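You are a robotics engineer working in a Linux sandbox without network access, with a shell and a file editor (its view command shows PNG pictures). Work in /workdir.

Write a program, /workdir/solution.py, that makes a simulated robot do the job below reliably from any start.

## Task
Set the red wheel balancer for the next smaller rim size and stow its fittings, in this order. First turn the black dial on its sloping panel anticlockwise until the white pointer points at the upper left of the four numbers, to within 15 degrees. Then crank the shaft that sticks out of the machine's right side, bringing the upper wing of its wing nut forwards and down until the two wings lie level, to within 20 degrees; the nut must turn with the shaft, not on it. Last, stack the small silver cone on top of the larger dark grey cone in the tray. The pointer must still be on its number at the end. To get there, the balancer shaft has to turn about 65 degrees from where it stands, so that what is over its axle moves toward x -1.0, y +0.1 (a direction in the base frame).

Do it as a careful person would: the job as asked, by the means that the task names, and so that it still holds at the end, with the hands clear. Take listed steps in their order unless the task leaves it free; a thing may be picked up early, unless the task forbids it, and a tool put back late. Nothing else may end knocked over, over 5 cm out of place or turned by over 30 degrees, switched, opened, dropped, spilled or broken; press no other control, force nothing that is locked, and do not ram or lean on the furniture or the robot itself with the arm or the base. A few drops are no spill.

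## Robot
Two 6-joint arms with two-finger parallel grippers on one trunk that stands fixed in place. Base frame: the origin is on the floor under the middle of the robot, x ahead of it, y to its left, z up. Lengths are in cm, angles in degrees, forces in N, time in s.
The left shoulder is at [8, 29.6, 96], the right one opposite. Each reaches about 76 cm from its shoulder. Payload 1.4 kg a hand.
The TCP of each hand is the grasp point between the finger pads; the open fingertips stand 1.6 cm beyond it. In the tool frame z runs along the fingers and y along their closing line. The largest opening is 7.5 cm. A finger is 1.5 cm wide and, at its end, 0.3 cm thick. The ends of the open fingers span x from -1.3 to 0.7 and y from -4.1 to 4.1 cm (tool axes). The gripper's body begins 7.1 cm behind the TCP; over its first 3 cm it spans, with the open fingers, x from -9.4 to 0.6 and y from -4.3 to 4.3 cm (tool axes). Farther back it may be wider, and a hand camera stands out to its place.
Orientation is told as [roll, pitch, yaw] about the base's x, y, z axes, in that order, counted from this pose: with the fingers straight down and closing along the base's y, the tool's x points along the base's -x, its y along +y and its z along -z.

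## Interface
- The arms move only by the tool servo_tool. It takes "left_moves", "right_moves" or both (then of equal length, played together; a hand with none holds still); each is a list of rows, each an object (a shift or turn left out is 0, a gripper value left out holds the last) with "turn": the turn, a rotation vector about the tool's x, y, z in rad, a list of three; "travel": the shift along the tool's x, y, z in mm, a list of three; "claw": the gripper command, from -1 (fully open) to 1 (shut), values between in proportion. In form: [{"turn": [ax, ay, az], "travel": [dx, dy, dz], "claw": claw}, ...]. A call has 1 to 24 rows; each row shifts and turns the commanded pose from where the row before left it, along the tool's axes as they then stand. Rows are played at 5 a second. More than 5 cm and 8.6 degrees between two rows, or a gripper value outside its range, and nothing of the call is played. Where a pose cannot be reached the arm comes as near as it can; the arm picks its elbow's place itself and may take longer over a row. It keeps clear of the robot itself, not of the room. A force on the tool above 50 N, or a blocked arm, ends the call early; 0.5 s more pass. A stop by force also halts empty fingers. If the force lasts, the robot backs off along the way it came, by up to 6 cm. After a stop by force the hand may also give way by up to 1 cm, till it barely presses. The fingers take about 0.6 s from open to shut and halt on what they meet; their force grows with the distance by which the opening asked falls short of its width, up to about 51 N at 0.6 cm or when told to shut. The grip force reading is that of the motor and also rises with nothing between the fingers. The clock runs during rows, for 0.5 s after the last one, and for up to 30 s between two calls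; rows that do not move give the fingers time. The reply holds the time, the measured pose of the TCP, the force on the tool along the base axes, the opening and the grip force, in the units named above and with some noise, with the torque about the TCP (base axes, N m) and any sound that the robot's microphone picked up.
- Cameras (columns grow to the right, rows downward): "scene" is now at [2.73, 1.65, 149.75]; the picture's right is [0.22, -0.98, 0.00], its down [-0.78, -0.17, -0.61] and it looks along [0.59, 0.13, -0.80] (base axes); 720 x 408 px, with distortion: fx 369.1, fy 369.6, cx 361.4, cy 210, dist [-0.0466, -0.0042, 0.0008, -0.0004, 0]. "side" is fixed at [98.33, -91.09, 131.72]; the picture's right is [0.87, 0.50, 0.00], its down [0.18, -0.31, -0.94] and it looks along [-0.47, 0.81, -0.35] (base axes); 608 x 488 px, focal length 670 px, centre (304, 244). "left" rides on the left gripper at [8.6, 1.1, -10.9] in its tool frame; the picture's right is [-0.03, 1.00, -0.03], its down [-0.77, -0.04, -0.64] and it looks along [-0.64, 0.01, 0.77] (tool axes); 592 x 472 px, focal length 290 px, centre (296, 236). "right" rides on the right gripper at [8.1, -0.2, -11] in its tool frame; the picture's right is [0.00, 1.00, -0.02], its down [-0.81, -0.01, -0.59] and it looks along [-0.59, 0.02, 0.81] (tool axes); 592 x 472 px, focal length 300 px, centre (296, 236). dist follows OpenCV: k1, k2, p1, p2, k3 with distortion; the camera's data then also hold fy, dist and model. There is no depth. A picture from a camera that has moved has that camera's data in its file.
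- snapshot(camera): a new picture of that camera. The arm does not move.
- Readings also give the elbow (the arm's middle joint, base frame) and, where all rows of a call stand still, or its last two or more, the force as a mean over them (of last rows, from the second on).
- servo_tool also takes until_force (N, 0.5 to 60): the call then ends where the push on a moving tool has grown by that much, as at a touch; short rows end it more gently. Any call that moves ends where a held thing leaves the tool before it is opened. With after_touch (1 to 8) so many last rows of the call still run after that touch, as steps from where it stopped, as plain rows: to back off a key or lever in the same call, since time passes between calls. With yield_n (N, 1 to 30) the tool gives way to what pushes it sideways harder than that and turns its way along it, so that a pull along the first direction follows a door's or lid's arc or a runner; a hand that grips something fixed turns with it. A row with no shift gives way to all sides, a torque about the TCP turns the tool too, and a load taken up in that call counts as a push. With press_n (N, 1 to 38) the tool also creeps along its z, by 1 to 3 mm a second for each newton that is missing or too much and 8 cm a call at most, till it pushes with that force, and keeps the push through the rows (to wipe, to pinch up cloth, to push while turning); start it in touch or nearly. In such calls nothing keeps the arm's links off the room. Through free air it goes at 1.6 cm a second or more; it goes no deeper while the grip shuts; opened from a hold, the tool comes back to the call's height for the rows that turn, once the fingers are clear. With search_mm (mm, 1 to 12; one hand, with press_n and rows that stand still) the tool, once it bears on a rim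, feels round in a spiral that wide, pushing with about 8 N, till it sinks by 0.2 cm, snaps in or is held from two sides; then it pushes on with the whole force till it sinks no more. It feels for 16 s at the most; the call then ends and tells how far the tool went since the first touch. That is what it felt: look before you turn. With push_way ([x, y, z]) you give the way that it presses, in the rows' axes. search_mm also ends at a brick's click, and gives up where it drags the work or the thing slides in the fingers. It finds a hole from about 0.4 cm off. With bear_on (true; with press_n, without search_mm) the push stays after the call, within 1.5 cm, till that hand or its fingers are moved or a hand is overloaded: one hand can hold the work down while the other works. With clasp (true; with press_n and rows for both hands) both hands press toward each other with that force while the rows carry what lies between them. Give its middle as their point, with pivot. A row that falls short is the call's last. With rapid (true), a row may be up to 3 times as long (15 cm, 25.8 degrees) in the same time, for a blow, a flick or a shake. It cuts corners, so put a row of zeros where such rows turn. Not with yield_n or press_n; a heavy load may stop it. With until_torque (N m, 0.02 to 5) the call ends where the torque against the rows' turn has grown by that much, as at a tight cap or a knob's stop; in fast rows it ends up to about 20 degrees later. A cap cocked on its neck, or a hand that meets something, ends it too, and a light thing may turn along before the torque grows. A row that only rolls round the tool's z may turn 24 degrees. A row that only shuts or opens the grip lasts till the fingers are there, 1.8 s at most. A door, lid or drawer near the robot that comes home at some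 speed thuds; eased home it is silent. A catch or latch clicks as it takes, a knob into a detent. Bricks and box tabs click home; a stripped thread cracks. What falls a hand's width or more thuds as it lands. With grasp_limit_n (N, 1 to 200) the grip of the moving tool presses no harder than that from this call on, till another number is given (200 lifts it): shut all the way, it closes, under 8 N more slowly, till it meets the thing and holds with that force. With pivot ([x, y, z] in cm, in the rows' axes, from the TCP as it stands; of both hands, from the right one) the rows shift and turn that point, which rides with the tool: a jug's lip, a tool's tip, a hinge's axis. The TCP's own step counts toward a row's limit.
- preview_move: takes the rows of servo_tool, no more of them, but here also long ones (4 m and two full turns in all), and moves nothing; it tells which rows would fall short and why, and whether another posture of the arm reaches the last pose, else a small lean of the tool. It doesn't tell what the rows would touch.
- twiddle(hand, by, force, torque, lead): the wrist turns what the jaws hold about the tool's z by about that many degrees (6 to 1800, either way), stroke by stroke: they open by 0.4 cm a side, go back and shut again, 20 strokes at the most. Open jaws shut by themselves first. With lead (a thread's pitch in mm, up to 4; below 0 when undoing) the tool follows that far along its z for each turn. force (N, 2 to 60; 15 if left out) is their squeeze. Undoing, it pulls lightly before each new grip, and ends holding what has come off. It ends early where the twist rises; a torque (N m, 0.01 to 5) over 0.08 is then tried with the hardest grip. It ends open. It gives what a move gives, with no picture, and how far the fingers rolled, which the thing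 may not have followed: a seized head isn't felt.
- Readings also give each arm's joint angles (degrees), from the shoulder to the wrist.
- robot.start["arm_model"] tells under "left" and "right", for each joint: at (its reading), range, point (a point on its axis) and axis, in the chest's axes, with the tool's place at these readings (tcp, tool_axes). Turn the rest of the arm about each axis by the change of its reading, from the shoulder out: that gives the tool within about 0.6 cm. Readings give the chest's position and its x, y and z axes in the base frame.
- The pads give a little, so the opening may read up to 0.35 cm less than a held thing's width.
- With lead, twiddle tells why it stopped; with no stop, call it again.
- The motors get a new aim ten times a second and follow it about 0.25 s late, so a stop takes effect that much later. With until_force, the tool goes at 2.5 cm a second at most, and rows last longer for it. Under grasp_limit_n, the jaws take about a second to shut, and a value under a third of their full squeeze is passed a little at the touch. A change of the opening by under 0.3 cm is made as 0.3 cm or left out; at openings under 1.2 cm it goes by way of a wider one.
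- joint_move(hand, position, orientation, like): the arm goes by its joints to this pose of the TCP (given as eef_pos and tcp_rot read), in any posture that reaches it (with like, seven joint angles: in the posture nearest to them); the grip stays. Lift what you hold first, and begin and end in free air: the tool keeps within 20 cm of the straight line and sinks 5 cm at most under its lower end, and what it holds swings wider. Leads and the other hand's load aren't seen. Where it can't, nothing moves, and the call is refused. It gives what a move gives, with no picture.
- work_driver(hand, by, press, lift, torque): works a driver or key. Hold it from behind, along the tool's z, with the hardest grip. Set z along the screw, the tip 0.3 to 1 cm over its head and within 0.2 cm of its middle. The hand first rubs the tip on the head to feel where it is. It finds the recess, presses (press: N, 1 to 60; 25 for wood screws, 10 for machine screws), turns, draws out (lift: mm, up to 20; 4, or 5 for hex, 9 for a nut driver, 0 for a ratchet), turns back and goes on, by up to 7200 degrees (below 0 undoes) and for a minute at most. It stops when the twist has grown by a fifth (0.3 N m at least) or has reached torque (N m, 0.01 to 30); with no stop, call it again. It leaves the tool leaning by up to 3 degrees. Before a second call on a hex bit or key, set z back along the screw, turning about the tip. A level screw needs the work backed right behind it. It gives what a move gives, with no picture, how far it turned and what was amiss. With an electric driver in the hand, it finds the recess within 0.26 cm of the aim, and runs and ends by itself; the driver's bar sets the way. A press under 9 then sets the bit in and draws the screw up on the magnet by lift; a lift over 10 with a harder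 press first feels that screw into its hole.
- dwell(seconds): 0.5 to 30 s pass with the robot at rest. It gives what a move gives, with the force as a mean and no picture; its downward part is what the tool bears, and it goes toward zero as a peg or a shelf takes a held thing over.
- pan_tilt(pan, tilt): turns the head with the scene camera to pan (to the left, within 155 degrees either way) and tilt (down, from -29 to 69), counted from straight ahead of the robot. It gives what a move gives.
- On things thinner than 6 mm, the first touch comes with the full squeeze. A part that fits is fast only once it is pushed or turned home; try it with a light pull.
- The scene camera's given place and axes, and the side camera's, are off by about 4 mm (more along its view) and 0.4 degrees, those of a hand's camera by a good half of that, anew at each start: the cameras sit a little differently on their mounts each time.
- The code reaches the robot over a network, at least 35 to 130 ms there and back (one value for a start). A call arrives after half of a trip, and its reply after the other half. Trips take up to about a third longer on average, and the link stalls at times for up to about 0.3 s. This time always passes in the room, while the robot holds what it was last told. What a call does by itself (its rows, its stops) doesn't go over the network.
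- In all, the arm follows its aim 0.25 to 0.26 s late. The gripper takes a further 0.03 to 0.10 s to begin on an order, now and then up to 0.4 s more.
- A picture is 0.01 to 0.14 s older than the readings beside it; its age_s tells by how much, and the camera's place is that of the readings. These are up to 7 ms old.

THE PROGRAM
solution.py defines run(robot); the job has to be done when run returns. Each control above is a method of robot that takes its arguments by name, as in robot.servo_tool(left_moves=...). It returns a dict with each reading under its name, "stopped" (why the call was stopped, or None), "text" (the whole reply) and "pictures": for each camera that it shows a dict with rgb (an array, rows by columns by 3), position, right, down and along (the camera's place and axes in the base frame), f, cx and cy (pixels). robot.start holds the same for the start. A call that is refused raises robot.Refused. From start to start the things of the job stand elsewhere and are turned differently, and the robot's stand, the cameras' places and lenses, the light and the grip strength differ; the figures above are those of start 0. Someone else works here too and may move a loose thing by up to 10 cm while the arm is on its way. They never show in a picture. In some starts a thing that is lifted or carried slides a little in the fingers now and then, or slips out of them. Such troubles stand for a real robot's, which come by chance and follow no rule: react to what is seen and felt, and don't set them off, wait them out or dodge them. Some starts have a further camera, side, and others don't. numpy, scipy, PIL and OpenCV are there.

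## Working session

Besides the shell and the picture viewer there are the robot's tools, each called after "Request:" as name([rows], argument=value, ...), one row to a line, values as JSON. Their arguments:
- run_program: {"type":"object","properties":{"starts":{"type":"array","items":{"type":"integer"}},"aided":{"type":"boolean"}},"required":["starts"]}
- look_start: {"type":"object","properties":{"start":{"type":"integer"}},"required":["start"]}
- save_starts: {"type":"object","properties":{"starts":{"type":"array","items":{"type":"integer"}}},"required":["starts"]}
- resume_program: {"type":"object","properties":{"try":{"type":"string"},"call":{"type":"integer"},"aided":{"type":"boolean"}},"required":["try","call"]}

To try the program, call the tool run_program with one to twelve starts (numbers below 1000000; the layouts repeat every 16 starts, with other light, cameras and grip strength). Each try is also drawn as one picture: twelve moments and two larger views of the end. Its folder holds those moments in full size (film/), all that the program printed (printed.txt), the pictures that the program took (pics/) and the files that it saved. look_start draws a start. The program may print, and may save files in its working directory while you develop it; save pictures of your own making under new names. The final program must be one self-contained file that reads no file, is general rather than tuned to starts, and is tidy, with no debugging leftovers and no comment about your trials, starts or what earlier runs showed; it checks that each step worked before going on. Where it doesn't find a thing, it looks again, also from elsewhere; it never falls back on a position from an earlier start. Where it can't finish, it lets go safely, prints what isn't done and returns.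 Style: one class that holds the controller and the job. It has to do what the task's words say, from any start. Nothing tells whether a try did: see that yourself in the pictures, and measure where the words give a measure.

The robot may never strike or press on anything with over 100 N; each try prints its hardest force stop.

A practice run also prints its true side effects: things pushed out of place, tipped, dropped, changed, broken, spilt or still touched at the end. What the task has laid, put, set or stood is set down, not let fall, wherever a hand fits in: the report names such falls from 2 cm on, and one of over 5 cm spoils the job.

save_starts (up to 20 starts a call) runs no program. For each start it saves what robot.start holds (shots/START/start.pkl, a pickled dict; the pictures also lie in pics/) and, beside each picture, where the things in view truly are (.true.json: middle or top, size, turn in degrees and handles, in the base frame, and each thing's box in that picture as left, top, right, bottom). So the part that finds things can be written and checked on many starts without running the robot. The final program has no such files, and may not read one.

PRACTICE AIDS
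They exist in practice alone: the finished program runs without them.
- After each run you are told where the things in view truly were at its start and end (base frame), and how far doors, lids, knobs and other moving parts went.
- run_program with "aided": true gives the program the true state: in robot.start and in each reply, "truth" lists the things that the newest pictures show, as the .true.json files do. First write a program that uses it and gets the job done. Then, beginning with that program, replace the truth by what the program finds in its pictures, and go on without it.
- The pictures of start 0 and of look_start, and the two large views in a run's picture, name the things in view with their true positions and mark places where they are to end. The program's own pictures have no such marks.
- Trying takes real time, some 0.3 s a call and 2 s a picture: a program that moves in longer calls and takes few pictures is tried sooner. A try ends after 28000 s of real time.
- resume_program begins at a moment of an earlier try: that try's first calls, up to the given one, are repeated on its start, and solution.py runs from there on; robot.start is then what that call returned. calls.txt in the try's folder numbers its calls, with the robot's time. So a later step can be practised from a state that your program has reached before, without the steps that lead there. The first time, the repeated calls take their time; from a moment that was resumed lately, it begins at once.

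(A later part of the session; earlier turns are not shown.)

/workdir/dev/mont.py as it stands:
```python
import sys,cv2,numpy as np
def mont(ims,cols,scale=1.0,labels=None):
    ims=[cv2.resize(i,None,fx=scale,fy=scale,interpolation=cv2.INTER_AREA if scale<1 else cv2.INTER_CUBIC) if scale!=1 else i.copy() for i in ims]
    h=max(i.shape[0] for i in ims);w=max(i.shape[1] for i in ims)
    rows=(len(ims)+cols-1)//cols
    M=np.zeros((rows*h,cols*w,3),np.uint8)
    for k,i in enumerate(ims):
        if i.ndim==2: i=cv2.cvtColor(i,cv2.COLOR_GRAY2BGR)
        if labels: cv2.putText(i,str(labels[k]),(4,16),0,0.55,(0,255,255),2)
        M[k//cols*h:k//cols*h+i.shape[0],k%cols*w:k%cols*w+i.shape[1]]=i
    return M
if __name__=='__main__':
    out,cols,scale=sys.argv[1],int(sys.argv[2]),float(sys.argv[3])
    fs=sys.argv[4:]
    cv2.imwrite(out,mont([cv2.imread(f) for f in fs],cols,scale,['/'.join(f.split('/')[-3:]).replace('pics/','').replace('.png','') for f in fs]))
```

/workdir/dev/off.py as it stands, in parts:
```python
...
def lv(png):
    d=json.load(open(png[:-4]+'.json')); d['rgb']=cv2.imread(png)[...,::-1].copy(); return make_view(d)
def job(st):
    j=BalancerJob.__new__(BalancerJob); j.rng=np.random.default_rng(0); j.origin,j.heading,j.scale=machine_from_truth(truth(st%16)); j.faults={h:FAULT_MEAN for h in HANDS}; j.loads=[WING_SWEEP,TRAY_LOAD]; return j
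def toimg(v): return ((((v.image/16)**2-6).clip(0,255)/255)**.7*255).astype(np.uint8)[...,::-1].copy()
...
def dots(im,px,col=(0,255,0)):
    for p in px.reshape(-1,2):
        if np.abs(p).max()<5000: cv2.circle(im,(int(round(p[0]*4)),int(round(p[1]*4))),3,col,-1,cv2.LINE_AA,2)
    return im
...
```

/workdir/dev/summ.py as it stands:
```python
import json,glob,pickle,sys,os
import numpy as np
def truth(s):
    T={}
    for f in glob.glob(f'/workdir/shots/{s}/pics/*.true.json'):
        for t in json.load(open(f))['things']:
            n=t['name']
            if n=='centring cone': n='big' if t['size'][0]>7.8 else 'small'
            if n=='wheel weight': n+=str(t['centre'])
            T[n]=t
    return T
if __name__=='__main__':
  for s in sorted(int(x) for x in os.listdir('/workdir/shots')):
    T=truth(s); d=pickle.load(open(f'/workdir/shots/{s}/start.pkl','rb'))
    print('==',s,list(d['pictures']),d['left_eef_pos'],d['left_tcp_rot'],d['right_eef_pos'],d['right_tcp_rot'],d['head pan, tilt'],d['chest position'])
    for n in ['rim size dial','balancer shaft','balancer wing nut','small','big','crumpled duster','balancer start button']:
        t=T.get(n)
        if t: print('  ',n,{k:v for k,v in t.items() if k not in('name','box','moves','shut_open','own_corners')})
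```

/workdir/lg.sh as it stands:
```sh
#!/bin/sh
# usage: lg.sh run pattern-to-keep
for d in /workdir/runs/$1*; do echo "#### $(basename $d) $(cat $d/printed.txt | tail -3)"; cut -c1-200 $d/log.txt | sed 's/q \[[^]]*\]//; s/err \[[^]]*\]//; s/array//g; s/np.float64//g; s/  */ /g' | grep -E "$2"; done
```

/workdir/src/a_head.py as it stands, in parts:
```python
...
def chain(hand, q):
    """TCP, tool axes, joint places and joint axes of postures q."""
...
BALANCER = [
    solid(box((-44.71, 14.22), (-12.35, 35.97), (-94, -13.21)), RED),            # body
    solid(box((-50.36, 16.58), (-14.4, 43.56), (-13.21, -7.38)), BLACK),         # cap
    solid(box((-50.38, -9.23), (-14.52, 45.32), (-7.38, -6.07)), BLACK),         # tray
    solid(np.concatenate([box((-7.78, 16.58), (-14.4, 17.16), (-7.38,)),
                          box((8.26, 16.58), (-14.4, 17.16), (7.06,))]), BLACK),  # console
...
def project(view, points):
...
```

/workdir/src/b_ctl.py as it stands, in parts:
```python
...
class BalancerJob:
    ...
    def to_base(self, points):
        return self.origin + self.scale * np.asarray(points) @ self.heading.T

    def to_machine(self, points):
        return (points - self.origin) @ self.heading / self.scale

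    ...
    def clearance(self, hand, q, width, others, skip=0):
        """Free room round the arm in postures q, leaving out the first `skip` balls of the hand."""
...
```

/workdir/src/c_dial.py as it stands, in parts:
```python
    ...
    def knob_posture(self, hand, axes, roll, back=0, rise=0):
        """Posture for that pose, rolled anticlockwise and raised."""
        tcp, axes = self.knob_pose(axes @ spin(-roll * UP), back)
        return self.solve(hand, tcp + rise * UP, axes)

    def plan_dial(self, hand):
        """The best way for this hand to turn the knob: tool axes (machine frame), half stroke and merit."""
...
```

Request:
run_program(starts=[46,33,38,42,44,45,47,34], aided=true)

```text
start 46: the program ran to its end; ended at 222 s after 156 calls; force stops 0; side effects: none; picture: runs/021_start46/film.png
truly, at the start (base frame, cm): rim size dial middle [68.1, -37.3, 95.9], turned to 160.0 degrees (shut 0.0, open 240.0); balancer shaft middle [22.9, -42.1, 72.5], turned to 25.0 degrees (shut 0.0, open 360.0); centring cone middle [49.9, -6.1, 89.8], turned -138.0 degrees; centring cone middle [41.5, -19.6, 90.2], turned 119.0 degrees; wheel weight middle [34.4, -7.4, 88.4], turned 74.0 degrees; wheel weight middle [55.9, 12.7, 88.4], turned -122.0 degrees; wheel weight middle [44.1, 4.7, 88.4], turned -118.0 degrees; wheel weight middle [67.2, 23.4, 88.4], turned -140.0 degrees; crumpled duster middle [57.1, -19.3, 91.0], its own corners [[57.5, -4.0, 88.1], [42.3, -22.6, 88.0], [56.9, -34.0, 88.1], [71.3, -15.3, 88.1]], 51% lying open; balancer wing nut middle [14.9, -49.3, 72.5], turned to 0.0 degrees (shut 0.0, open 180.0); spanner middle [65.4, 11.3, 88.3], turned -136.0 degrees; balancer start button middle [58.9,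 -43.8, 94.1], slid to -0.0 (shut 0.0, open 0.6); balancer calibrate button middle [62.5, -47.7, 98.9], slid to -0.0 (shut 0.0, open 0.6)
truly, at the end (base frame, cm): rim size dial middle [68.1, -37.3, 95.9], turned to 83.8 degrees (shut 0.0, open 240.0); balancer shaft middle [22.9, -42.1, 72.5], turned to 91.3 degrees (shut 0.0, open 360.0); centring cone middle [41.5, -19.8, 94.1], turned -139.0 degrees; centring cone middle [41.5, -19.6, 90.1], turned 119.0 degrees; balancer wing nut middle [14.9, -49.3, 72.5], turned to 0.2 degrees (shut 0.0, open 180.0)
truly, parts that move: rim size dial turns from 0 (shut) to 240 (open) degrees: 160 at the start, 83.7 to 160 on the way, 83.8 at the end; balancer shaft turns from 0 (shut) to 360 (open) degrees: 25 at the start, 25 to 91.3 on the way, 91.3 at the end; balancer wing nut turns from 0 (shut) to 180 (open) degrees: 0 at the start, 0 to 0.2 on the way, 0.2 at the end; balancer start button slides from 0 (shut) to 6 (open) mm: -0 at the start, -0 to -0 on the way, -0 at the end; balancer calibrate button slides from 0 (shut) to 6 (open) mm: -0 at the start, -0 to -0 on the way, -0 at the end

start 33: the program ran to its end; ended at 216 s after 158 calls; force stops 0; side effects: none; picture: runs/021_start33/film.png
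truly, at the start (base frame, cm): rim size dial middle [73.4, 23.3, 87.7], turned to 160.0 degrees (shut 0.0, open 240.0); balancer shaft middle [50.8, -11.5, 66.3], turned to 25.0 degrees (shut 0.0, open 360.0); centring cone middle [40.8, 28.4, 82.0], turned -87.0 degrees; centring cone middle [42.5, 16.7, 82.3], turned 111.0 degrees; wheel weight middle [30.8, 30.7, 80.8], turned -69.0 degrees; wheel weight middle [31.2, 16.3, 80.9], turned -51.0 degrees; wheel weight middle [29.1, 42.4, 80.8], turned -72.0 degrees; crumpled duster middle [54.4, 26.2, 83.5], its own corners [[44.0, 35.0, 80.5], [48.1, 14.5, 80.5], [64.9, 19.4, 81.7], [59.5, 38.1, 80.5]], 48% lying open; spanner middle [38.7, 48.6, 80.7], turned -85.0 degrees; weights bag middle [54.4, 47.7, 81.7]; wheel weight middle [28.7, 56.9, 80.8], turned -86.0 degrees
truly, at the end (base frame, cm): rim size dial middle [73.4, 23.3, 87.7], turned to 77.5 degrees (shut 0.0, open 240.0); balancer shaft middle [50.8, -11.5, 66.3], turned to 89.8 degrees (shut 0.0, open 360.0); centring cone middle [43.1, 16.7, 85.8], turned -91.0 degrees; centring cone middle [42.5, 16.7, 82.3], turned 111.0 degrees; wheel weight middle [28.7, 56.9, 80.8], turned -86.0 degrees; wheel weight middle [29.1, 42.4, 80.8], turned -72.0 degrees; spanner middle [38.7, 48.6, 80.7], turned -85.0 degrees; wheel weight middle [30.8, 30.7, 80.8], turned -69.0 degrees
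truly, parts that move: rim size dial turns from 0 (shut) to 240 (open) degrees: 160 at the start, 77.5 to 160 on the way, 77.5 at the end; balancer shaft turns from 0 (shut) to 360 (open) degrees: 25 at the start, 25 to 89.8 on the way, 89.8 at the end; balancer calibrate button slides from 0 (shut) to 6 (open) mm: -0 at the start, -0 to -0 on the way, -0 at the end; balancer start button slides from 0 (shut) to 6 (open) mm: -0 at the start, -0 to -0 on the way, -0 at the end; balancer wing nut turns from 0 (shut) to 180 (open) degrees: -0 at the start, -0 to 0.6 on the way, 0.6 at the end

start 38: the program ran to its end; ended at 239 s after 159 calls; force stops 0; side effects: none; picture: runs/021_start38/film.png
truly, at the start (base frame, cm): rim size dial middle [81.3, 14.8, 95.6], turned to 160.0 degrees (shut 0.0, open 240.0); balancer shaft middle [51.7, -18.6, 72.6], turned to 25.0 degrees (shut 0.0, open 360.0); centring cone middle [47.5, 25.5, 89.5], turned -96.0 degrees; centring cone middle [48.3, 13.6, 89.7], turned -93.0 degrees; wheel weight middle [37.5, 29.5, 88.2], turned -73.0 degrees; wheel weight middle [40.0, 43.0, 88.2], turned -90.0 degrees; balancer wing nut middle [50.6, -29.1, 72.6], turned to 0.0 degrees (shut 0.0, open 180.0); spanner middle [47.6, 48.6, 88.2], turned 82.0 degrees; wheel weight middle [35.3, 15.2, 88.2], turned -70.0 degrees; wheel weight middle [39.7, 60.1, 88.2], turned -96.0 degrees; weights bag middle [65.0, 44.1, 89.1]; crumpled duster middle [61.7, 21.0, 91.1], its own corners [[51.2, 31.7, 87.9], [53.1, 9.7, 87.9], [71.6, 11.8, 89.2], [69.0, 32.8, 87.9]], 48% lying open
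truly, at the end (base frame, cm): rim size dial middle [81.3, 14.8, 95.6], turned to 79.4 degrees (shut 0.0, open 240.0); balancer shaft middle [51.7, -18.6, 72.6], turned to 90.5 degrees (shut 0.0, open 360.0); centring cone middle [48.6, 13.5, 93.4], turned -95.0 degrees; centring cone middle [48.3, 13.6, 89.7], turned -93.0 degrees; wheel weight middle [39.7, 60.1, 88.2], turned -96.0 degrees; wheel weight middle [40.0, 43.0, 88.2], turned -90.0 degrees; wheel weight middle [37.5, 29.5, 88.2], turned -73.0 degrees; spanner middle [47.6, 48.6, 88.2], turned 82.0 degrees
truly, parts that move: rim size dial turns from 0 (shut) to 240 (open) degrees: 160 at the start, 79.4 to 160 on the way, 79.4 at the end; balancer shaft turns from 0 (shut) to 360 (open) degrees: 25 at the start, 25 to 90.5 on the way, 90.5 at the end; balancer wing nut turns from 0 (shut) to 180 (open) degrees: 0 at the start, 0 to 0.1 on the way, 0.1 at the end; balancer start button slides from 0 (shut) to 6 (open) mm: -0 at the start, -0 to -0 on the way, -0 at the end; balancer calibrate button slides from 0 (shut) to 6 (open) mm: -0 at the start, -0 to -0 on the way, -0 at the end

start 42: the program ran to its end; ended at 278 s after 194 calls; force stops 1, the hardest at 50 N; side effects: none; picture: runs/021_start42/film.png
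truly, at the start (base frame, cm): rim size dial middle [74.3, 29.1, 83.7], turned to 160.0 degrees (shut 0.0, open 240.0); balancer shaft middle [54.3, -5.0, 63.4], turned to 25.0 degrees (shut 0.0, open 360.0); centring cone middle [43.1, 32.5, 78.5], turned -84.0 degrees; centring cone middle [46.4, 20.4, 78.7], turned -66.0 degrees; wheel weight middle [33.6, 34.1, 77.4], turned -67.0 degrees; wheel weight middle [34.4, 19.6, 77.2], turned -51.0 degrees; wheel weight middle [32.8, 47.3, 77.2], turned -77.0 degrees; crumpled duster middle [56.1, 30.9, 79.5], its own corners [[45.2, 38.6, 77.0], [50.3, 19.6, 76.9], [66.6, 24.0, 78.1], [60.5, 43.0, 76.9]], 51% lying open; spanner middle [38.4, 52.3, 77.2], turned -84.0 degrees; wheel weight middle [30.2, 59.7, 77.2], turned -88.0 degrees; weights bag middle [55.1, 51.3, 77.9]
truly, at the end (base frame, cm): rim size dial middle [74.3, 29.1, 83.7], turned to 79.5 degrees (shut 0.0, open 240.0); balancer shaft middle [54.3, -5.0, 63.4], turned to 91.2 degrees (shut 0.0, open 360.0); centring cone middle [46.8, 20.2, 82.2], turned -85.0 degrees; centring cone middle [46.4, 20.4, 78.7], turned -66.0 degrees; wheel weight middle [30.2, 59.7, 77.2], turned -88.0 degrees; wheel weight middle [32.8, 47.3, 77.2], turned -77.0 degrees; spanner middle [38.4, 52.3, 77.2], turned -84.0 degrees; wheel weight middle [33.6, 34.1, 77.4], turned -67.0 degrees
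truly, parts that move: rim size dial turns from 0 (shut) to 240 (open) degrees: 160 at the start, 79.5 to 164.2 on the way, 79.5 at the end; balancer shaft turns from 0 (shut) to 360 (open) degrees: 25 at the start, 25 to 91.2 on the way, 91.2 at the end; balancer calibrate button slides from 0 (shut) to 6 (open) mm: -0 at the start, -0 to -0 on the way, -0 at the end; balancer start button slides from 0 (shut) to 6 (open) mm: -0 at the start, -0 to -0 on the way, -0 at the end; balancer wing nut turns from 0 (shut) to 180 (open) degrees: -0 at the start, -0 to 0.1 on the way, 0.1 at the end

start 44: the program ran to its end; ended at 337 s after 231 calls; force stops 0; side effects: none; picture: runs/021_start44/film.png
truly, at the start (base frame, cm): rim size dial middle [80.6, 13.7, 94.9], turned to 160.0 degrees (shut 0.0, open 240.0); balancer shaft middle [53.6, -21.9, 71.9], turned to 25.0 degrees (shut 0.0, open 360.0); centring cone middle [46.0, 21.7, 88.8], turned -91.0 degrees; centring cone middle [48.5, 5.6, 89.1], turned 85.0 degrees; wheel weight middle [35.0, 53.9, 87.5], turned -96.0 degrees; wheel weight middle [36.1, 37.8, 87.5], turned -82.0 degrees; balancer wing nut middle [53.4, -32.5, 71.9], turned to 0.0 degrees (shut 0.0, open 180.0); spanner middle [44.1, 45.4, 87.4], turned 91.0 degrees; wheel weight middle [36.1, 23.5, 87.5], turned 115.0 degrees; wheel weight middle [35.2, 10.5, 87.5], turned -66.0 degrees; weights bag middle [62.1, 41.6, 88.5]
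truly, at the end (base frame, cm): rim size dial middle [80.6, 13.7, 94.9], turned to 84.2 degrees (shut 0.0, open 240.0); balancer shaft middle [53.6, -21.9, 71.9], turned to 92.9 degrees (shut 0.0, open 360.0); centring cone middle [48.7, 5.7, 92.7], turned -86.0 degrees; centring cone middle [48.5, 5.6, 89.1], turned 85.0 degrees; wheel weight middle [35.0, 53.9, 87.5], turned -96.0 degrees; wheel weight middle [36.1, 37.8, 87.5], turned -82.0 degrees; spanner middle [44.1, 45.4, 87.4], turned 91.0 degrees; wheel weight middle [36.1, 23.5, 87.5], turned 115.0 degrees
truly, parts that move: rim size dial turns from 0 (shut) to 240 (open) degrees: 160 at the start, 84.2 to 160 on the way, 84.2 at the end; balancer shaft turns from 0 (shut) to 360 (open) degrees: 25 at the start, 25 to 92.9 on the way, 92.9 at the end; balancer wing nut turns from 0 (shut) to 180 (open) degrees: 0 at the start, 0 to 0.2 on the way, 0.2 at the end; balancer start button slides from 0 (shut) to 6 (open) mm: -0 at the start, -0 to -0 on the way, -0 at the end; balancer calibrate button slides from 0 (shut) to 6 (open) mm: -0 at the start, -0 to -0 on the way, -0 at the end

start 45: the program ran to its end; ended at 290 s after 202 calls; force stops 0; side effects: none; picture: runs/021_start45/film.png
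truly, at the start (base frame, cm): rim size dial middle [80.8, 24.9, 87.2], turned to 160.0 degrees (shut 0.0, open 240.0); balancer shaft middle [59.7, -9.7, 66.3], turned to 25.0 degrees (shut 0.0, open 360.0); centring cone middle [48.9, 29.0, 81.7], turned -85.0 degrees; centring cone middle [52.0, 14.4, 82.0], turned -7.0 degrees; wheel weight middle [39.9, 30.5, 80.5], turned -65.0 degrees; wheel weight middle [41.1, 17.5, 80.5], turned -60.0 degrees; wheel weight middle [36.6, 43.5, 80.5], turned -75.0 degrees; spanner middle [44.5, 49.5, 80.4], turned -85.0 degrees; crumpled duster middle [62.2, 27.2, 83.0], its own corners [[51.4, 35.2, 80.3], [56.0, 15.9, 80.2], [72.6, 20.0, 81.3], [66.9, 39.2, 80.2]], 49% lying open; wheel weight middle [36.6, 57.3, 80.5], turned -88.0 degrees; weights bag middle [61.6, 48.2, 81.3]
truly, at the end (base frame, cm): rim size dial middle [80.8, 24.9, 87.2], turned to 76.8 degrees (shut 0.0, open 240.0); balancer shaft middle [59.7, -9.7, 66.3], turned to 83.8 degrees (shut 0.0, open 360.0); centring cone middle [53.4, 13.7, 85.4], turned -93.0 degrees; centring cone middle [51.9, 14.2, 82.0], turned -7.0 degrees; wheel weight middle [36.6, 43.5, 80.5], turned -75.0 degrees; wheel weight middle [36.6, 57.3, 80.5], turned -88.0 degrees; spanner middle [44.5, 49.5, 80.4], turned -85.0 degrees; wheel weight middle [39.9, 30.5, 80.5], turned -65.0 degrees
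truly, parts that move: rim size dial turns from 0 (shut) to 240 (open) degrees: 160 at the start, 76.8 to 160.3 on the way, 76.8 at the end; balancer shaft turns from 0 (shut) to 360 (open) degrees: 25 at the start, 25 to 83.8 on the way, 83.8 at the end; balancer calibrate button slides from 0 (shut) to 6 (open) mm: -0 at the start, -0 to -0 on the way, -0 at the end; balancer start button slides from 0 (shut) to 6 (open) mm: -0 at the start, -0 to -0 on the way, -0 at the end; balancer wing nut turns from 0 (shut) to 180 (open) degrees: -0 at the start, -0 to 0.6 on the way, 0.6 at the end

start 47: the program ran to its end; ended at 206 s after 139 calls; force stops 0; side effects: none; picture: runs/021_start47/film.png
truly, at the start (base frame, cm): rim size dial middle [73.8, 12.0, 86.1], turned to 160.0 degrees (shut 0.0, open 240.0); balancer shaft middle [46.8, -18.6, 65.1], turned to 25.0 degrees (shut 0.0, open 360.0); centring cone middle [42.9, 21.6, 80.5], turned -95.0 degrees; centring cone middle [42.4, 11.5, 80.8], turned -80.0 degrees; wheel weight middle [32.7, 12.3, 79.3], turned -62.0 degrees; wheel weight middle [34.7, 24.5, 79.3], turned 102.0 degrees; wheel weight middle [34.8, 36.7, 79.3], turned -86.0 degrees; crumpled duster middle [55.8, 17.5, 81.7], its own corners [[46.0, 27.4, 79.1], [48.0, 6.4, 79.1], [66.0, 8.9, 80.3], [62.7, 28.7, 79.0]], 51% lying open; spanner middle [42.1, 42.6, 79.3], turned -95.0 degrees; wheel weight middle [34.6, 52.2, 79.6], turned -99.0 degrees; weights bag middle [58.8, 38.4, 80.1]
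truly, at the end (base frame, cm): rim size dial middle [73.8, 12.0, 86.1], turned to 75.4 degrees (shut 0.0, open 240.0); balancer shaft middle [46.8, -18.6, 65.1], turned to 88.8 degrees (shut 0.0, open 360.0); centring cone middle [42.7, 11.3, 84.2], turned -95.0 degrees; centring cone middle [42.4, 11.5, 80.8], turned -80.0 degrees; wheel weight middle [34.6, 52.2, 79.6], turned -99.0 degrees; wheel weight middle [34.8, 36.7, 79.3], turned -86.0 degrees; spanner middle [42.1, 42.6, 79.3], turned -95.0 degrees; wheel weight middle [34.7, 24.5, 79.3], turned 102.0 degrees
truly, parts that move: rim size dial turns from 0 (shut) to 240 (open) degrees: 160 at the start, 75.4 to 160.1 on the way, 75.4 at the end; balancer shaft turns from 0 (shut) to 360 (open) degrees: 25 at the start, 25 to 88.8 on the way, 88.8 at the end; balancer calibrate button slides from 0 (shut) to 6 (open) mm: -0 at the start, -0 to -0 on the way, -0 at the end; balancer start button slides from 0 (shut) to 6 (open) mm: -0 at the start, -0 to -0 on the way, -0 at the end; balancer wing nut turns from 0 (shut) to 180 (open) degrees: -0 at the start, -0 to 0.1 on the way, 0.1 at the end

start 34: the program ran to its end; ended at 206 s after 142 calls; force stops 0; side effects: none; picture: runs/021_start34/film.png
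truly, at the start (base frame, cm): rim size dial middle [80.8, 31.4, 97.8], turned to 160.0 degrees (shut 0.0, open 240.0); balancer shaft middle [55.1, -6.0, 74.4], turned to 25.0 degrees (shut 0.0, open 360.0); centring cone middle [45.4, 37.9, 91.6], turned -88.0 degrees; centring cone middle [47.9, 26.1, 91.9], turned 13.0 degrees; wheel weight middle [34.9, 40.4, 90.3], turned -72.0 degrees; wheel weight middle [35.6, 54.3, 90.2], turned -83.0 degrees; balancer wing nut middle [55.4, -16.8, 74.4], turned to 0.0 degrees (shut 0.0, open 180.0); spanner middle [42.3, 60.8, 90.2], turned -86.0 degrees; wheel weight middle [35.6, 25.7, 90.3], turned -54.0 degrees; wheel weight middle [33.5, 69.4, 90.3], turned -93.0 degrees; crumpled duster middle [60.1, 34.9, 93.1], its own corners [[48.5, 44.9, 90.0], [52.8, 21.8, 90.0], [70.7, 25.0, 89.9], [66.2, 47.9, 89.9]], 49% lying open; weights bag middle [60.6, 58.6, 91.2]
truly, at the end (base frame, cm): rim size dial middle [80.8, 31.4, 97.8], turned to 77.1 degrees (shut 0.0, open 240.0); balancer shaft middle [55.1, -6.0, 74.4], turned to 90.8 degrees (shut 0.0, open 360.0); centring cone middle [48.0, 25.9, 95.8], turned -89.0 degrees; centring cone middle [47.9, 26.1, 91.9], turned 13.0 degrees; wheel weight middle [35.6, 54.3, 90.2], turned -83.0 degrees; wheel weight middle [34.9, 40.4, 90.3], turned -72.0 degrees; wheel weight middle [33.5, 69.4, 90.3], turned -93.0 degrees; spanner middle [42.3, 60.8, 90.2], turned -86.0 degrees; wheel weight middle [35.6, 25.7, 90.3], turned -54.0 degrees
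truly, parts that move: rim size dial turns from 0 (shut) to 240 (open) degrees: 160 at the start, 77.1 to 160.4 on the way, 77.1 at the end; balancer shaft turns from 0 (shut) to 360 (open) degrees: 25 at the start, 25 to 90.8 on the way, 90.8 at the end; balancer wing nut turns from 0 (shut) to 180 (open) degrees: 0 at the start, 0 to 0.7 on the way, 0.7 at the end; balancer start button slides from 0 (shut) to 6 (open) mm: -0 at the start, -0 to -0 on the way, -0 at the end; balancer calibrate button slides from 0 (shut) to 6 (open) mm: -0 at the start, -0 to -0 on the way, -0 at the end
```

```bash
cd /workdir && ./lg.sh 021_start42 . | head -32; ./lg.sh 021_start44 'missing|rolled| in |STOP|head|down|picked|offset|set |end|check'; ./lg.sh 021_start45 'missing|STOP|head|over|down|picked|offset|set |end |check|lower'
```

```text
#### 021_start42 
 27.6 look left True (266, 0.81) moved [0.2 0.3 1.2]
 27.6 plan left [ 1.7 1.6 18.6 -0.8 -2.8] [ 1.7 66.2 46.1 20.6 3. -64.4]
 30.7 look left True (298, 0.9) moved [-0. -0. 0.]
 32.2 look left True (299, 0.89) moved [-0. -0.1 0.1]
 32.2 missing 80.0 80
 35.3 STOP stopped in row 4 (left hand): the force on the tool passed its limit at 50 N (the readings are from after the stop); the commanded pose is now the measured one
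 35.3 look left True (294, 0.85) moved [-0.1 0.1 -0.1]
 37.8 STOP stopped in row 1 (left hand): the force on the tool changed by as much as was asked; the commanded pose now lies on the row's line, as far along as the tool got
 37.8 in F [3.2 0.3 0.6] w 4.96 lag [-4.9 2. 5.3]
 41.8 rolled F [ 0.2 0.5 -1.4] w 0.0 lag [-4.4 1.8 5.2]
 46.1 look left True (277, 0.9) moved [0. 0. 0.1]
 46.1 missing 79.0 80
 51.6 look left True (287, 0.76) moved [-0.1 0.1 -0.2]
 56.2 STOP stopped in row 1 (left hand): the arm was blocked (forearm on something outside); the commanded pose is now the measured one
 56.2 in F [2.6 0. 1.1] w 5.26 lag [-1.5 0.2 0.8]
 64.0 rolled F [ 9.4 -1.3 0.5] w 3.04 lag [-0.9 0. 1. ]
 69.3 look left True (285, 0.89) moved [ 0.1 -0.1 0.1]
 69.3 missing 50.0 49
 74.4 look left True (284, 0.74) moved [-0.1 0.1 -0.2]
 78.0 STOP stopped in row 2 (left hand): the arm was blocked (forearm on something outside); the commanded pose is now the measured one
 78.0 in F [ 0.9 -0.1 2.4] w 5.24 lag [-1.9 0.2 0.8]
 82.4 rolled F [-3.3 0.9 1.2] w 0.0 lag [-1.6 0. 0.8]
 86.8 look left True (265, 0.9) moved [ 0.1 -0.1 0.1]
 86.8 missing 49.0 49
 92.3 look left True (285, 0.74) moved [-0.1 0.2 -0.1]
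 96.0 STOP stopped in row 2 (left hand): the arm was blocked (forearm on something outside); the commanded pose is now the measured one
 96.0 in F [ 8.4 -0.3 2.2] w 5.2 lag [-2.1 0.2 0.8]
 100.0 rolled F [0.6 0.8 0.8] w 0.0 lag [-2.3 0.1 0.9]
 104.4 look left True (264, 0.9) moved [ 0. -0.1 0.1]
 104.4 missing 49.0 49
 109.6 look left True (294, 0.78) moved [-0. 0.2 -0.1]
#### 021_start44 
 34.5 missing 80.0 80
 43.7 in F [-8.3 1.4 -0.7] w 5.31 lag [0. 0. 0.1]
 54.5 rolled F [-1.3 0.7 5.6] w 2.7 lag [-0.4 -0.5 0.3]
 58.6 missing 66.0 67
 68.1 in F [-8.1 -0. 0.2] w 5.19 lag [-0. -0.1 0.1]
 79.0 rolled F [0.7 0.4 4.9] w 2.61 lag [-0.4 -0.6 0.4]
 83.0 missing 50.0 52
 92.5 in F [-8.9 1. -0.3] w 5.22 lag [ 0. -0. 0.1]
 103.9 rolled F [-9.2 2.2 4.5] w 2.58 lag [-0.4 -0.5 0.3]
 108.0 missing 45.0 44
 117.6 in F [-1. 0.6 1. ] w 5.19 lag [-0. -0. 0.1]
 128.5 rolled F [-1.2 0.5 2.6] w 2.64 lag [-0.4 -0.5 0.3]
 132.6 missing 29.0 30
 142.0 in F [-15.3 2.1 -0.2] w 5.22 lag [-0. 0.1 0.2]
 153.3 rolled F [-1.1 0.4 4.7] w 2.37 lag [-0.5 -0.3 0.3]
 157.4 missing 18.0 19
 166.7 in F [-8.8 0.7 -0.4] w 5.16 lag [ 0.1 -0.1 0.1]
 176.5 rolled F [ 0.1 -1.6 2.4] w 3.33 lag [-0. -0.3 0.4]
 180.6 missing 8.0 9
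 189.9 in F [-10. 1.8 -0.6] w 5.22 lag [0. 0. 0.1]
 198.3 rolled F [ 0.9 -0.8 2.7] w 3.27 lag [ 0.1 -0.2 0.5]
 202.1 missing 5.0 4
 262.2 head <[-35. 7.2 -6.7] s0.94 m0.67> <[-32. -8.6 -6.7] s0.98 m0.64>
 285.7 down <[-35.1 7.3 -7.1] s0.97 m0.78> [ 0.3 -0.1 0. ] dia 7.06
 287.3 picked 6.96
 300.2 offset [-1.8 -7.6 -0.7] [ 0.3 -0.1 -0.2] [-0.4 -0.2 0. ] 0.73 0.56 true (([-1.8, -7.8, -0.7]), 0)
 309.6 set [-0.2 0.1 -0.2] true (([-0.2, -0.1, -0. ]), 0)
 323.0 end <[-31.5 -8.5 -3.2] s0.94 m0.72> [1.1 0.2 0. ] [0.4 0.1 3.5] true (([-0.2, -0.1, 0. ]), 0)
 330.1 check 36.0 36
#### 021_start45 
 33.0 missing 79.0 80
 56.3 missing 37.0 37
 78.8 missing -3.0 -3
 139.9 head <[-34.9 7.3 -6.7] s0.92 m0.75> <[-32.9 -8.9 -6.7] s1.01 m0.60>
 151.5 over <[-35.2 7.1 -6.7] s0.99 m0.78>
 154.8 over <[-35.2 7. -6.7] s1.00 m0.77>
 156.3 lower 2.0 1.9 [0. 0. 2.1]
 157.4 lower 1.5 1.7 [0.1 0. 1.6]
 158.6 lower 1.0 2.0 [ 0. -0. 1.1]
 159.8 lower 0.5 1.7 [-0.1 -0.1 0.5]
 160.8 lower 0.0 2.4 [-0. -0. 0.2]
 162.1 lower -0.5 5.2 [-0. -0.1 0.1]
 163.5 lower -1.0 10.7 [ 0. 0.1 -0. ]
 163.5 down <[-35.2 7. -6.8] s1.00 m0.77> [ 0. -0.1 0. ] dia 6.66
 165.4 picked 6.63
 179.1 offset [ 0. -7.9 -1. ] [-0.2 -0.1 -0.2] [-0. -0.5 -0.2] 0.67 0.49 true (([-0.3, -7.6, -0.7]), 1)
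 182.3 STOP stopped in row 3 (left hand): the held thing left the tool; the commanded pose is now the measured one
 196.2 head <[-33.3 -0.6 -6.7] s0.99 m0.77> <[-32.8 -9.2 -6.7] s0.96 m0.65>
 207.7 over <[-33.5 -0.8 -6.7] s1.00 m0.81>
 211.1 over <[-33.4 -0.5 -6.7] s1.01 m0.79>
 212.4 lower 2.0 0.9 [ 0. -0.1 2.4]
 213.7 lower 1.5 1.9 [-0.1 0. 1.6]
 214.7 lower 1.0 1.5 [0.1 0. 1.1]
 215.9 lower 0.5 2.1 [0.1 0.1 0.7]
 217.1 lower 0.0 3.9 [0.1 0.1 0.2]
 218.4 lower -0.5 6.5 [0.1 0.1 0.1]
 218.4 down <[-33.6 -0.5 -6.6] s1.00 m0.79> [-0.3 -0. 0. ] dia 6.67
 220.0 picked 6.45
 230.6 offset [-2.8 -7.3 -0.8] [-0.4 0.1 -0.2] [-0.3 -0.3 -0.1] 0.59 0.5 true (([-2.9, -7.1, -0.7]), 2)
 238.0 lower 0.5 -4.3 [-0.1 0. 0.6]
 239.2 lower 0.0 -3.6 [0.1 0. 0.6]
 240.6 lower -0.5 -2.6 [ 0.4 -0.2 0.3]
 242.1 lower -1.0 0.1 [ 0.5 -0.2 0.1]
 243.7 lower -1.5 2.8 [ 1.2 -0.5 -0. ]
 243.7 set [-1.2 0.5 0. ] true (([-1.5, 0.5, 0.1]), 0)
 247.3 lower 0.5 0.0 [-0.4 0.1 0.1]
 248.4 lower 0.0 0.4 [-0.4 0.1 0.1]
 249.6 lower -0.5 2.4 [-0.4 0.2 0. ]
 251.0 lower -1.0 4.5 [ 0.5 -0.1 -0. ]
 252.6 lower -1.5 6.8 [ 1.2 -0.4 -0.2]
 252.6 set [-1.2 0.4 0.2] true (([-1.5, 0.5, 0.1]), 0)
 257.4 lower 0.5 1.5 [-0.7 0.2 0. ]
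 258.7 lower 0.0 1.9 [-0.6 0.3 0.1]
 259.9 lower -0.5 2.9 [-0.3 0.1 -0. ]
 261.1 lower -1.0 6.3 [ 0.8 -0.4 -0.1]
 262.8 lower -1.5 8.3 [ 1.2 -0.6 -0.2]
 262.8 set [-1.2 0.6 0.2] true (([-1.5, 0.7, 0.1]), 0)
 276.8 end <[-31.6 -9.9 -2.6] s0.99 m0.76> [ 1.1 -0.3 0. ] [ 1.2 -0.7 4.1] true (([-1.6, 0.7, 0.1]), 0)
 284.1 check 43.0 43
```

```bash
cd /workdir && for s in 33 34 38 42 46 47; do ./lg.sh 021_start$s 'STOP|down|picked|offset|set |end <|check| wing '; done
```

```text
#### 021_start33 
 96.7 wing 24.03 (25.0, -0.0)
 126.6 wing 89.29 (89.8, 0.6)
 156.0 down <[-35. 7.1 -7.1] s0.99 m0.81> [ 0.2 -0. -0. ] dia 6.69
 158.0 picked 6.68
 168.4 offset [-0.2 -7.9 -0.8] [ 0.2 -0. -0. ] [ 0.1 -0.4 0.1] 0.68 0.62 true (([-0.3, -7.8, -0.6]), 1)
 177.6 set [-0.7 0.3 -0.3] true (([-0.9, 0.3, 0. ]), 0)
 182.8 set [-0.7 0.3 -0.3] true (([-0.8, 0.4, 0. ]), 0)
 189.2 set [-0.6 0.2 -0.2] true (([-0.7, 0.3, 0. ]), 0)
 201.7 end <[-33.2 -5. -3.1] s0.93 m0.67> [0.8 0.5 0. ] [0.8 0.1 3.6] true (([-0.6, 0. , 0. ]), 0)
 208.8 check 43.0 42
#### 021_start34 
 96.7 wing 24.8 (25.0, 0.0)
 128.8 wing 91.17 (90.8, 0.7)
 159.1 down <[-35.3 6.5 -6.5] s0.99 m0.81> [-0.2 -0. 0. ] dia 7.39
 160.5 picked 7.41
 171.6 offset [-0.1 -7.7 -0.8] [-0.2 0. -0.1] [-0.2 -0.3 0. ] 0.67 0.59 true (([-0.1, -7.7, -0.8]), 0)
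 181.3 set [-0.2 -0. -0.1] true (([-0.1, 0.1, 0. ]), 0)
 193.6 end <[-33. -4.7 -2.6] s0.99 m0.69> [-0.1 0.2 0. ] [-0.1 -0.2 4.2] true (([-0.1, 0.2, 0. ]), 0)
 200.8 check 43.0 43
#### 021_start38 
 55.0 STOP stopped in row 2 (left hand): the arm was blocked; the commanded pose is now the measured one
 128.8 wing 24.56 (25.0, 0.0)
 159.1 wing 91.36 (90.5, 0.1)
 188.9 down <[-35. 7.3 -6.8] s0.97 m0.76> [ 0. -0.1 0. ] dia 7.07
 190.3 picked 7.0
 201.1 offset [-0.3 -7.9 -0.8] [ 0.1 0. -0. ] [ 0. -0.2 0. ] 0.67 0.54 true (([-0.3, -8. , -0.8]), 1)
 210.6 set [-0.3 0.1 -0.1] true (([-0.3, 0.1, -0. ]), 0)
 224.4 end <[-32.5 -4. -3. ] s0.93 m0.69> [0.6 0.4 0. ] [0.5 0.1 3.8] true (([-0.3, 0.1, -0. ]), 0)
 233.5 check 41.0 41
#### 021_start42 
 35.3 STOP stopped in row 4 (left hand): the force on the tool passed its limit at 50 N (the readings are from after the stop); the commanded pose is now the measured one
 37.8 STOP stopped in row 1 (left hand): the force on the tool changed by as much as was asked; the commanded pose now lies on the row's line, as far along as the tool got
 56.2 STOP stopped in row 1 (left hand): the arm was blocked (forearm on something outside); the commanded pose is now the measured one
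 78.0 STOP stopped in row 2 (left hand): the arm was blocked (forearm on something outside); the commanded pose is now the measured one
 96.0 STOP stopped in row 2 (left hand): the arm was blocked (forearm on something outside); the commanded pose is now the measured one
 112.1 STOP stopped in row 2 (left hand): the arm was blocked; the commanded pose is now the measured one
 165.8 wing 24.0 (25.0, -0.0)
 197.5 wing 91.77 (91.2, 0.1)
 228.6 down <[-34.7 7.2 -6.8] s1.03 m0.83> [ 0.3 -0. -0. ] dia 6.67
 230.2 picked 6.62
 243.3 offset [-0.2 -7.7 -0.7] [ 0.3 -0.1 -0.2] [ 0. -0.3 0.1] 0.71 0.6 true (([-0.3, -7.7, -0.7]), 0)
 252.8 set [-0.4 0.2 -0.3] true (([-0.4, 0.2, -0.1]), 0)
 265.6 end <[-32.1 -6.7 -2.7] s0.97 m0.69> [ 0.7 -0.1 0. ] [ 0.4 -0.3 4. ] true (([-0.4, 0.3, -0.1]), 0)
 273.3 check 40.0 40
#### 021_start46 
 98.2 wing 23.83 (25.0, 0.0)
 128.5 wing None (91.3, 0.2)
 130.6 wing 92.84 (91.3, 0.2)
 163.5 down <[-35.2 7.8 -7.2] s1.03 m0.84> [0.4 0.4 0. ] dia 7.64
 165.0 picked 7.34
 181.3 offset [ 5. -5.1 -0.7] [ 0.5 0.6 -0.1] [ 0.3 0.9 -0. ] 0.7 0.47 true (([ 5. , -4.9, -0.6]), 0)
 192.7 set [-0.5 -0.5 -0.2] true (([-0.6, -0.4, -0. ]), 1)
 198.6 set [-0.1 -0. -0.2] true (([-0.1, 0.1, -0. ]), 1)
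 211.4 end <[-30.4 -7.7 -3. ] s1.00 m0.70> [ 0.6 -0.2 0. ] [0.5 0.1 3.7] true (([-0.1, 0.1, -0. ]), 1)
 217.8 check 36.0 36
#### 021_start47 
 98.7 wing 24.08 (25.0, -0.0)
 129.7 wing 89.62 (88.8, 0.1)
 159.0 down <[-35.3 7.1 -6.6] s0.97 m0.73> [ 0.1 -0. -0. ] dia 6.42
 160.6 picked 6.55
 170.1 offset [-0.5 -7.7 -0.8] [-0.1 0. 0. ] [-0.5 -0.2 0.2] 0.65 0.54 true (([-0.6, -7.7, -0.7]), 1)
 179.8 set [-0.3 0.1 -0.3] true (([-0.3, 0.2, 0.1]), 0)
 193.3 end <[-33.8 -3.8 -2.8] s0.94 m0.71> [0.8 0.2 0. ] [ 0.3 -0. 4. ] true (([-0.3, 0.2, 0.1]), 0)
 200.4 check 45.0 45
```

```bash
cd /workdir && ls runs/021_start42/film runs/021_start42/pics | head -40; sed -n 8,26p runs/021_start42/calls.txt | cut -c1-220; grep -n -E "in F|STOP|plan" runs/021_start42/log.txt | cut -c1-150 | head -20; grep -B3 -A2 STOP runs/021_start38/log.txt | cut -c1-170; grep plan runs/021_start38/log.txt
```

```text
runs/021_start42/film:
00_0s.png
01_19s.png
02_42s.png
03_59s.png
04_74s.png
05_94s.png
06_119s.png
07_142s.png
08_172s.png
09_203s.png
10_241s.png
11_278s.png

runs/021_start42/pics:
000_left.json
000_left.png
000_right.json
000_right.png
000_scene.json
000_scene.png
000_side.json
000_side.png
001_left.json
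001_left.png
002_right.json
002_right.png
007_scene.json
007_scene.png
010_scene.json
010_scene.png
014_left.json
014_left.png
016_left.json
016_left.png
018_left.json
018_left.png
022_left.json
022_left.png
029_left.json
8 19.3 s snapshot
9 23.0 s servo_tool
10 27.6 s servo_tool
11 27.7 s snapshot
12 30.7 s servo_tool
13 30.8 s snapshot
14 32.2 s servo_tool
15 32.3 s snapshot
16 33.9 s servo_tool
17 35.3 s servo_tool
18 35.4 s snapshot
19 37.8 s servo_tool
20 41.8 s servo_tool
21 43.4 s servo_tool
22 45.0 s servo_tool
23 46.1 s servo_tool
24 46.3 s snapshot
25 48.1 s servo_tool
26 49.6 s servo_tool
2:  27.6 plan left [ 1.7  1.6 18.6 -0.8 -2.8] [  1.7  66.2  46.1  20.6   3.  -64.4]
6:  35.3 STOP stopped in row 4 (left hand): the force on the tool passed its limit at 50 N (the readings are from after the stop); the commanded pose 
8:  37.8 STOP stopped in row 1 (left hand): the force on the tool changed by as much as was asked; the commanded pose now lies on the row's line, as f
9:  37.8   in F [3.2 0.3 0.6] w 4.96 q [  3.  51.  60.  27.   6. -71.] lag [-4.9  2.   5.3]
14:  56.2 STOP stopped in row 1 (left hand): the arm was blocked (forearm on something outside); the commanded pose is now the measured one
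15:  56.2   in F [2.6 0.  1.1] w 5.26 q [  2.  64.  46.  26.   1. -63.] lag [-1.5  0.2  0.8]
20:  78.0 STOP stopped in row 2 (left hand): the arm was blocked (forearm on something outside); the commanded pose is now the measured one
21:  78.0   in F [ 0.9 -0.1  2.4] w 5.24 q [  2.  64.  45.  28.   2. -63.] lag [-1.9  0.2  0.8]
26:  96.0 STOP stopped in row 2 (left hand): the arm was blocked (forearm on something outside); the commanded pose is now the measured one
27:  96.0   in F [ 8.4 -0.3  2.2] w 5.2 q [  2.  64.  44.  29.   2. -63.] lag [-2.1  0.2  0.8]
32: 112.1 STOP stopped in row 2 (left hand): the arm was blocked; the commanded pose is now the measured one
33: 112.1   in F [ 2.6 -0.2  0.6] w 5.22 q [  2.  64.  46.  23.   1. -63.] lag [-1.   0.2  1.2]
38: 134.8   in F [-10.6   0.8   0.2] w 5.2 q [  2.  65.  49.  19.   1. -75.] lag [-0.1 -0.   0. ]
43: 162.6 plan [ 4.3 11.9 -5.9] 9.5
  35.9 look left True (280, 0.77) err [-0.4 -0.4 -0.1 -2.4 -0.4  0.7] moved [ 0.1  0.2 -0. ]
  40.5   in F [-4.7  0.6  0.9] w 5.0 q [ -9.  74.  26.   6.   2. -67.] lag [ 0.  -0.   0.1]
  52.5   rolled F [-5.1  1.8  2.6] w 3.47 q [ -8.  70.  40.  -3.   0. -99.] lag [-0.1 -0.1  0.1]
  55.0 STOP stopped in row 2 (left hand): the arm was blocked; the commanded pose is now the measured one
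  56.2 look left True (246, 0.89) err [-0.5 -0.2 -0.1 -2.5 -0.   0.7] moved [-0. -0. -0.]
  56.2 missing 46.0 47
  26.5 plan left [  2.1  -0.6  17.3  -1.9 -31.8] [ -9.   74.3  26.4   5.6   2.8 -66. ]
 125.6 plan [ 4.2  9.9 -5.8] 9.5
```

View /workdir/runs/021_start42/film.png

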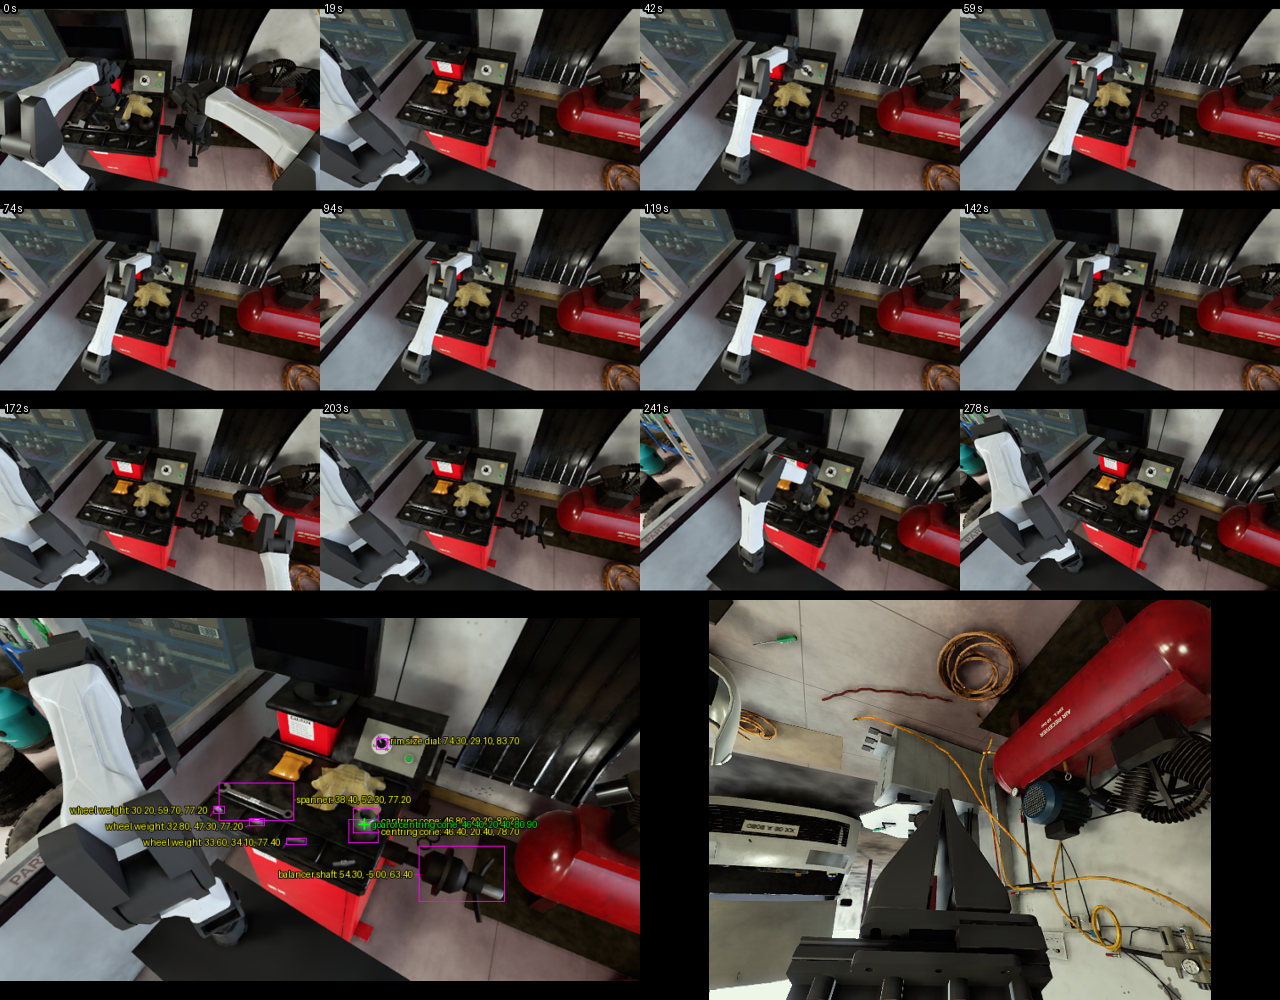

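```bash
cd /workdir/dev && cat > t26.py <<'E'
from off import *
j=job(10)
for q in ([3,51,60,27,6,-71],[2,64,46,26,1,-63],[2,64,44,29,2,-63],[2,64,46,23,1,-63],[2,65,49,19,1,-75]):
    tcp,ax,pl,a=chain('left',np.array(q,float)); print(q,'wrist',j.to_machine(pl[3]),'hub',j.to_machine(pl[4]),'motor',j.to_machine(pl[4]+6.3*a[4]),'cam',j.to_machine(tcp+ax@[9,0,-12.2]),'tcp',j.to_machine(tcp))
p=j.plan_dial('left')
for a in ((0,7,7),(0,5,4),(0,4,2),(-18,4,1),(-18,3.2,.3),(-18,0,0),(18,0,0)):
    q=j.knob_posture('left',p.axes,*a); print(a,q.round(),j.clearance('left',q,5,[],6).round(1))
ims=[]
for f in ('runs/021_start42/pics/000_side.png','runs/021_start42/pics/010_scene.png'):
    v=lv('/workdir/'+f); im=toimg(v)
    c=BALANCER[7].corners
    for a in c:
        for b in c:
            if (a!=b).sum()==1: dots(im,project(v,j.to_base(np.linspace(a,b,25))))
    ims.append(cv2.resize(im,None,fx=640/im.shape[0],fy=640/im.shape[0]))
cv2.imwrite('/workdir/view/m1.png',np.hstack([ims[0],ims[1][:,200:900]]))
E
python t26.py
```

```text
[3, 51, 60, 27, 6, -71] wrist [-23.7   6.   29.6] hub [-18.1   5.8  23.5] motor [-12.9   5.6  28.2] cam [-18.1  -7.8  15.5] tcp [-6.8  2.6  8.3]
[2, 64, 46, 26, 1, -63] wrist [-20.1   4.9  24.5] hub [-14.4   4.6  18.5] motor [-9.3  4.3 23.4] cam [-16.4  -8.6  10.1] tcp [-3.3 -0.2  3.6]
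[2, 64, 44, 29, 2, -63] wrist [-20.    4.9  25.5] hub [-14.4   4.6  19.4] motor [-9.2  4.3 24.2] cam [-16.4  -8.5  10.8] tcp [-3.5  0.2  4.2]
[2, 64, 46, 23, 1, -63] wrist [-20.1   4.9  24.5] hub [-14.1   4.5  18.8] motor [-9.3  4.3 24. ] cam [-15.7  -8.6  10.4] tcp [-2.2 -0.2  4.5]
[2, 65, 49, 19, 1, -75] wrist [-20.1   4.9  22.1] hub [-14.1   4.5  16.4] motor [-9.3  4.3 21.6] cam [-13.8  -9.9  10.1] tcp [-1.6 -0.6  2.8]
(0, 7, 7) [  3.  42.  66.  22.  -2. -75.] 4.3
(0, 5, 4) [  3.  48.  66.  16.  -2. -75.] 1.5
(0, 4, 2) [  3.  51.  66.  13.  -2. -75.] 1.5
(-18, 4, 1) [  3.  53.  62.  15.  -1. -57.] 1.4
(-18, 3.2, 0.3) [  3.  56.  60.  14.  -1. -57.] 1.2
(-18, 0, 0) [  3.  65.  47.  18.  -1. -57.] 1.8
(18, 0, 0) [  3.  62.  59.   9.  -2. -93.] 2.2
```

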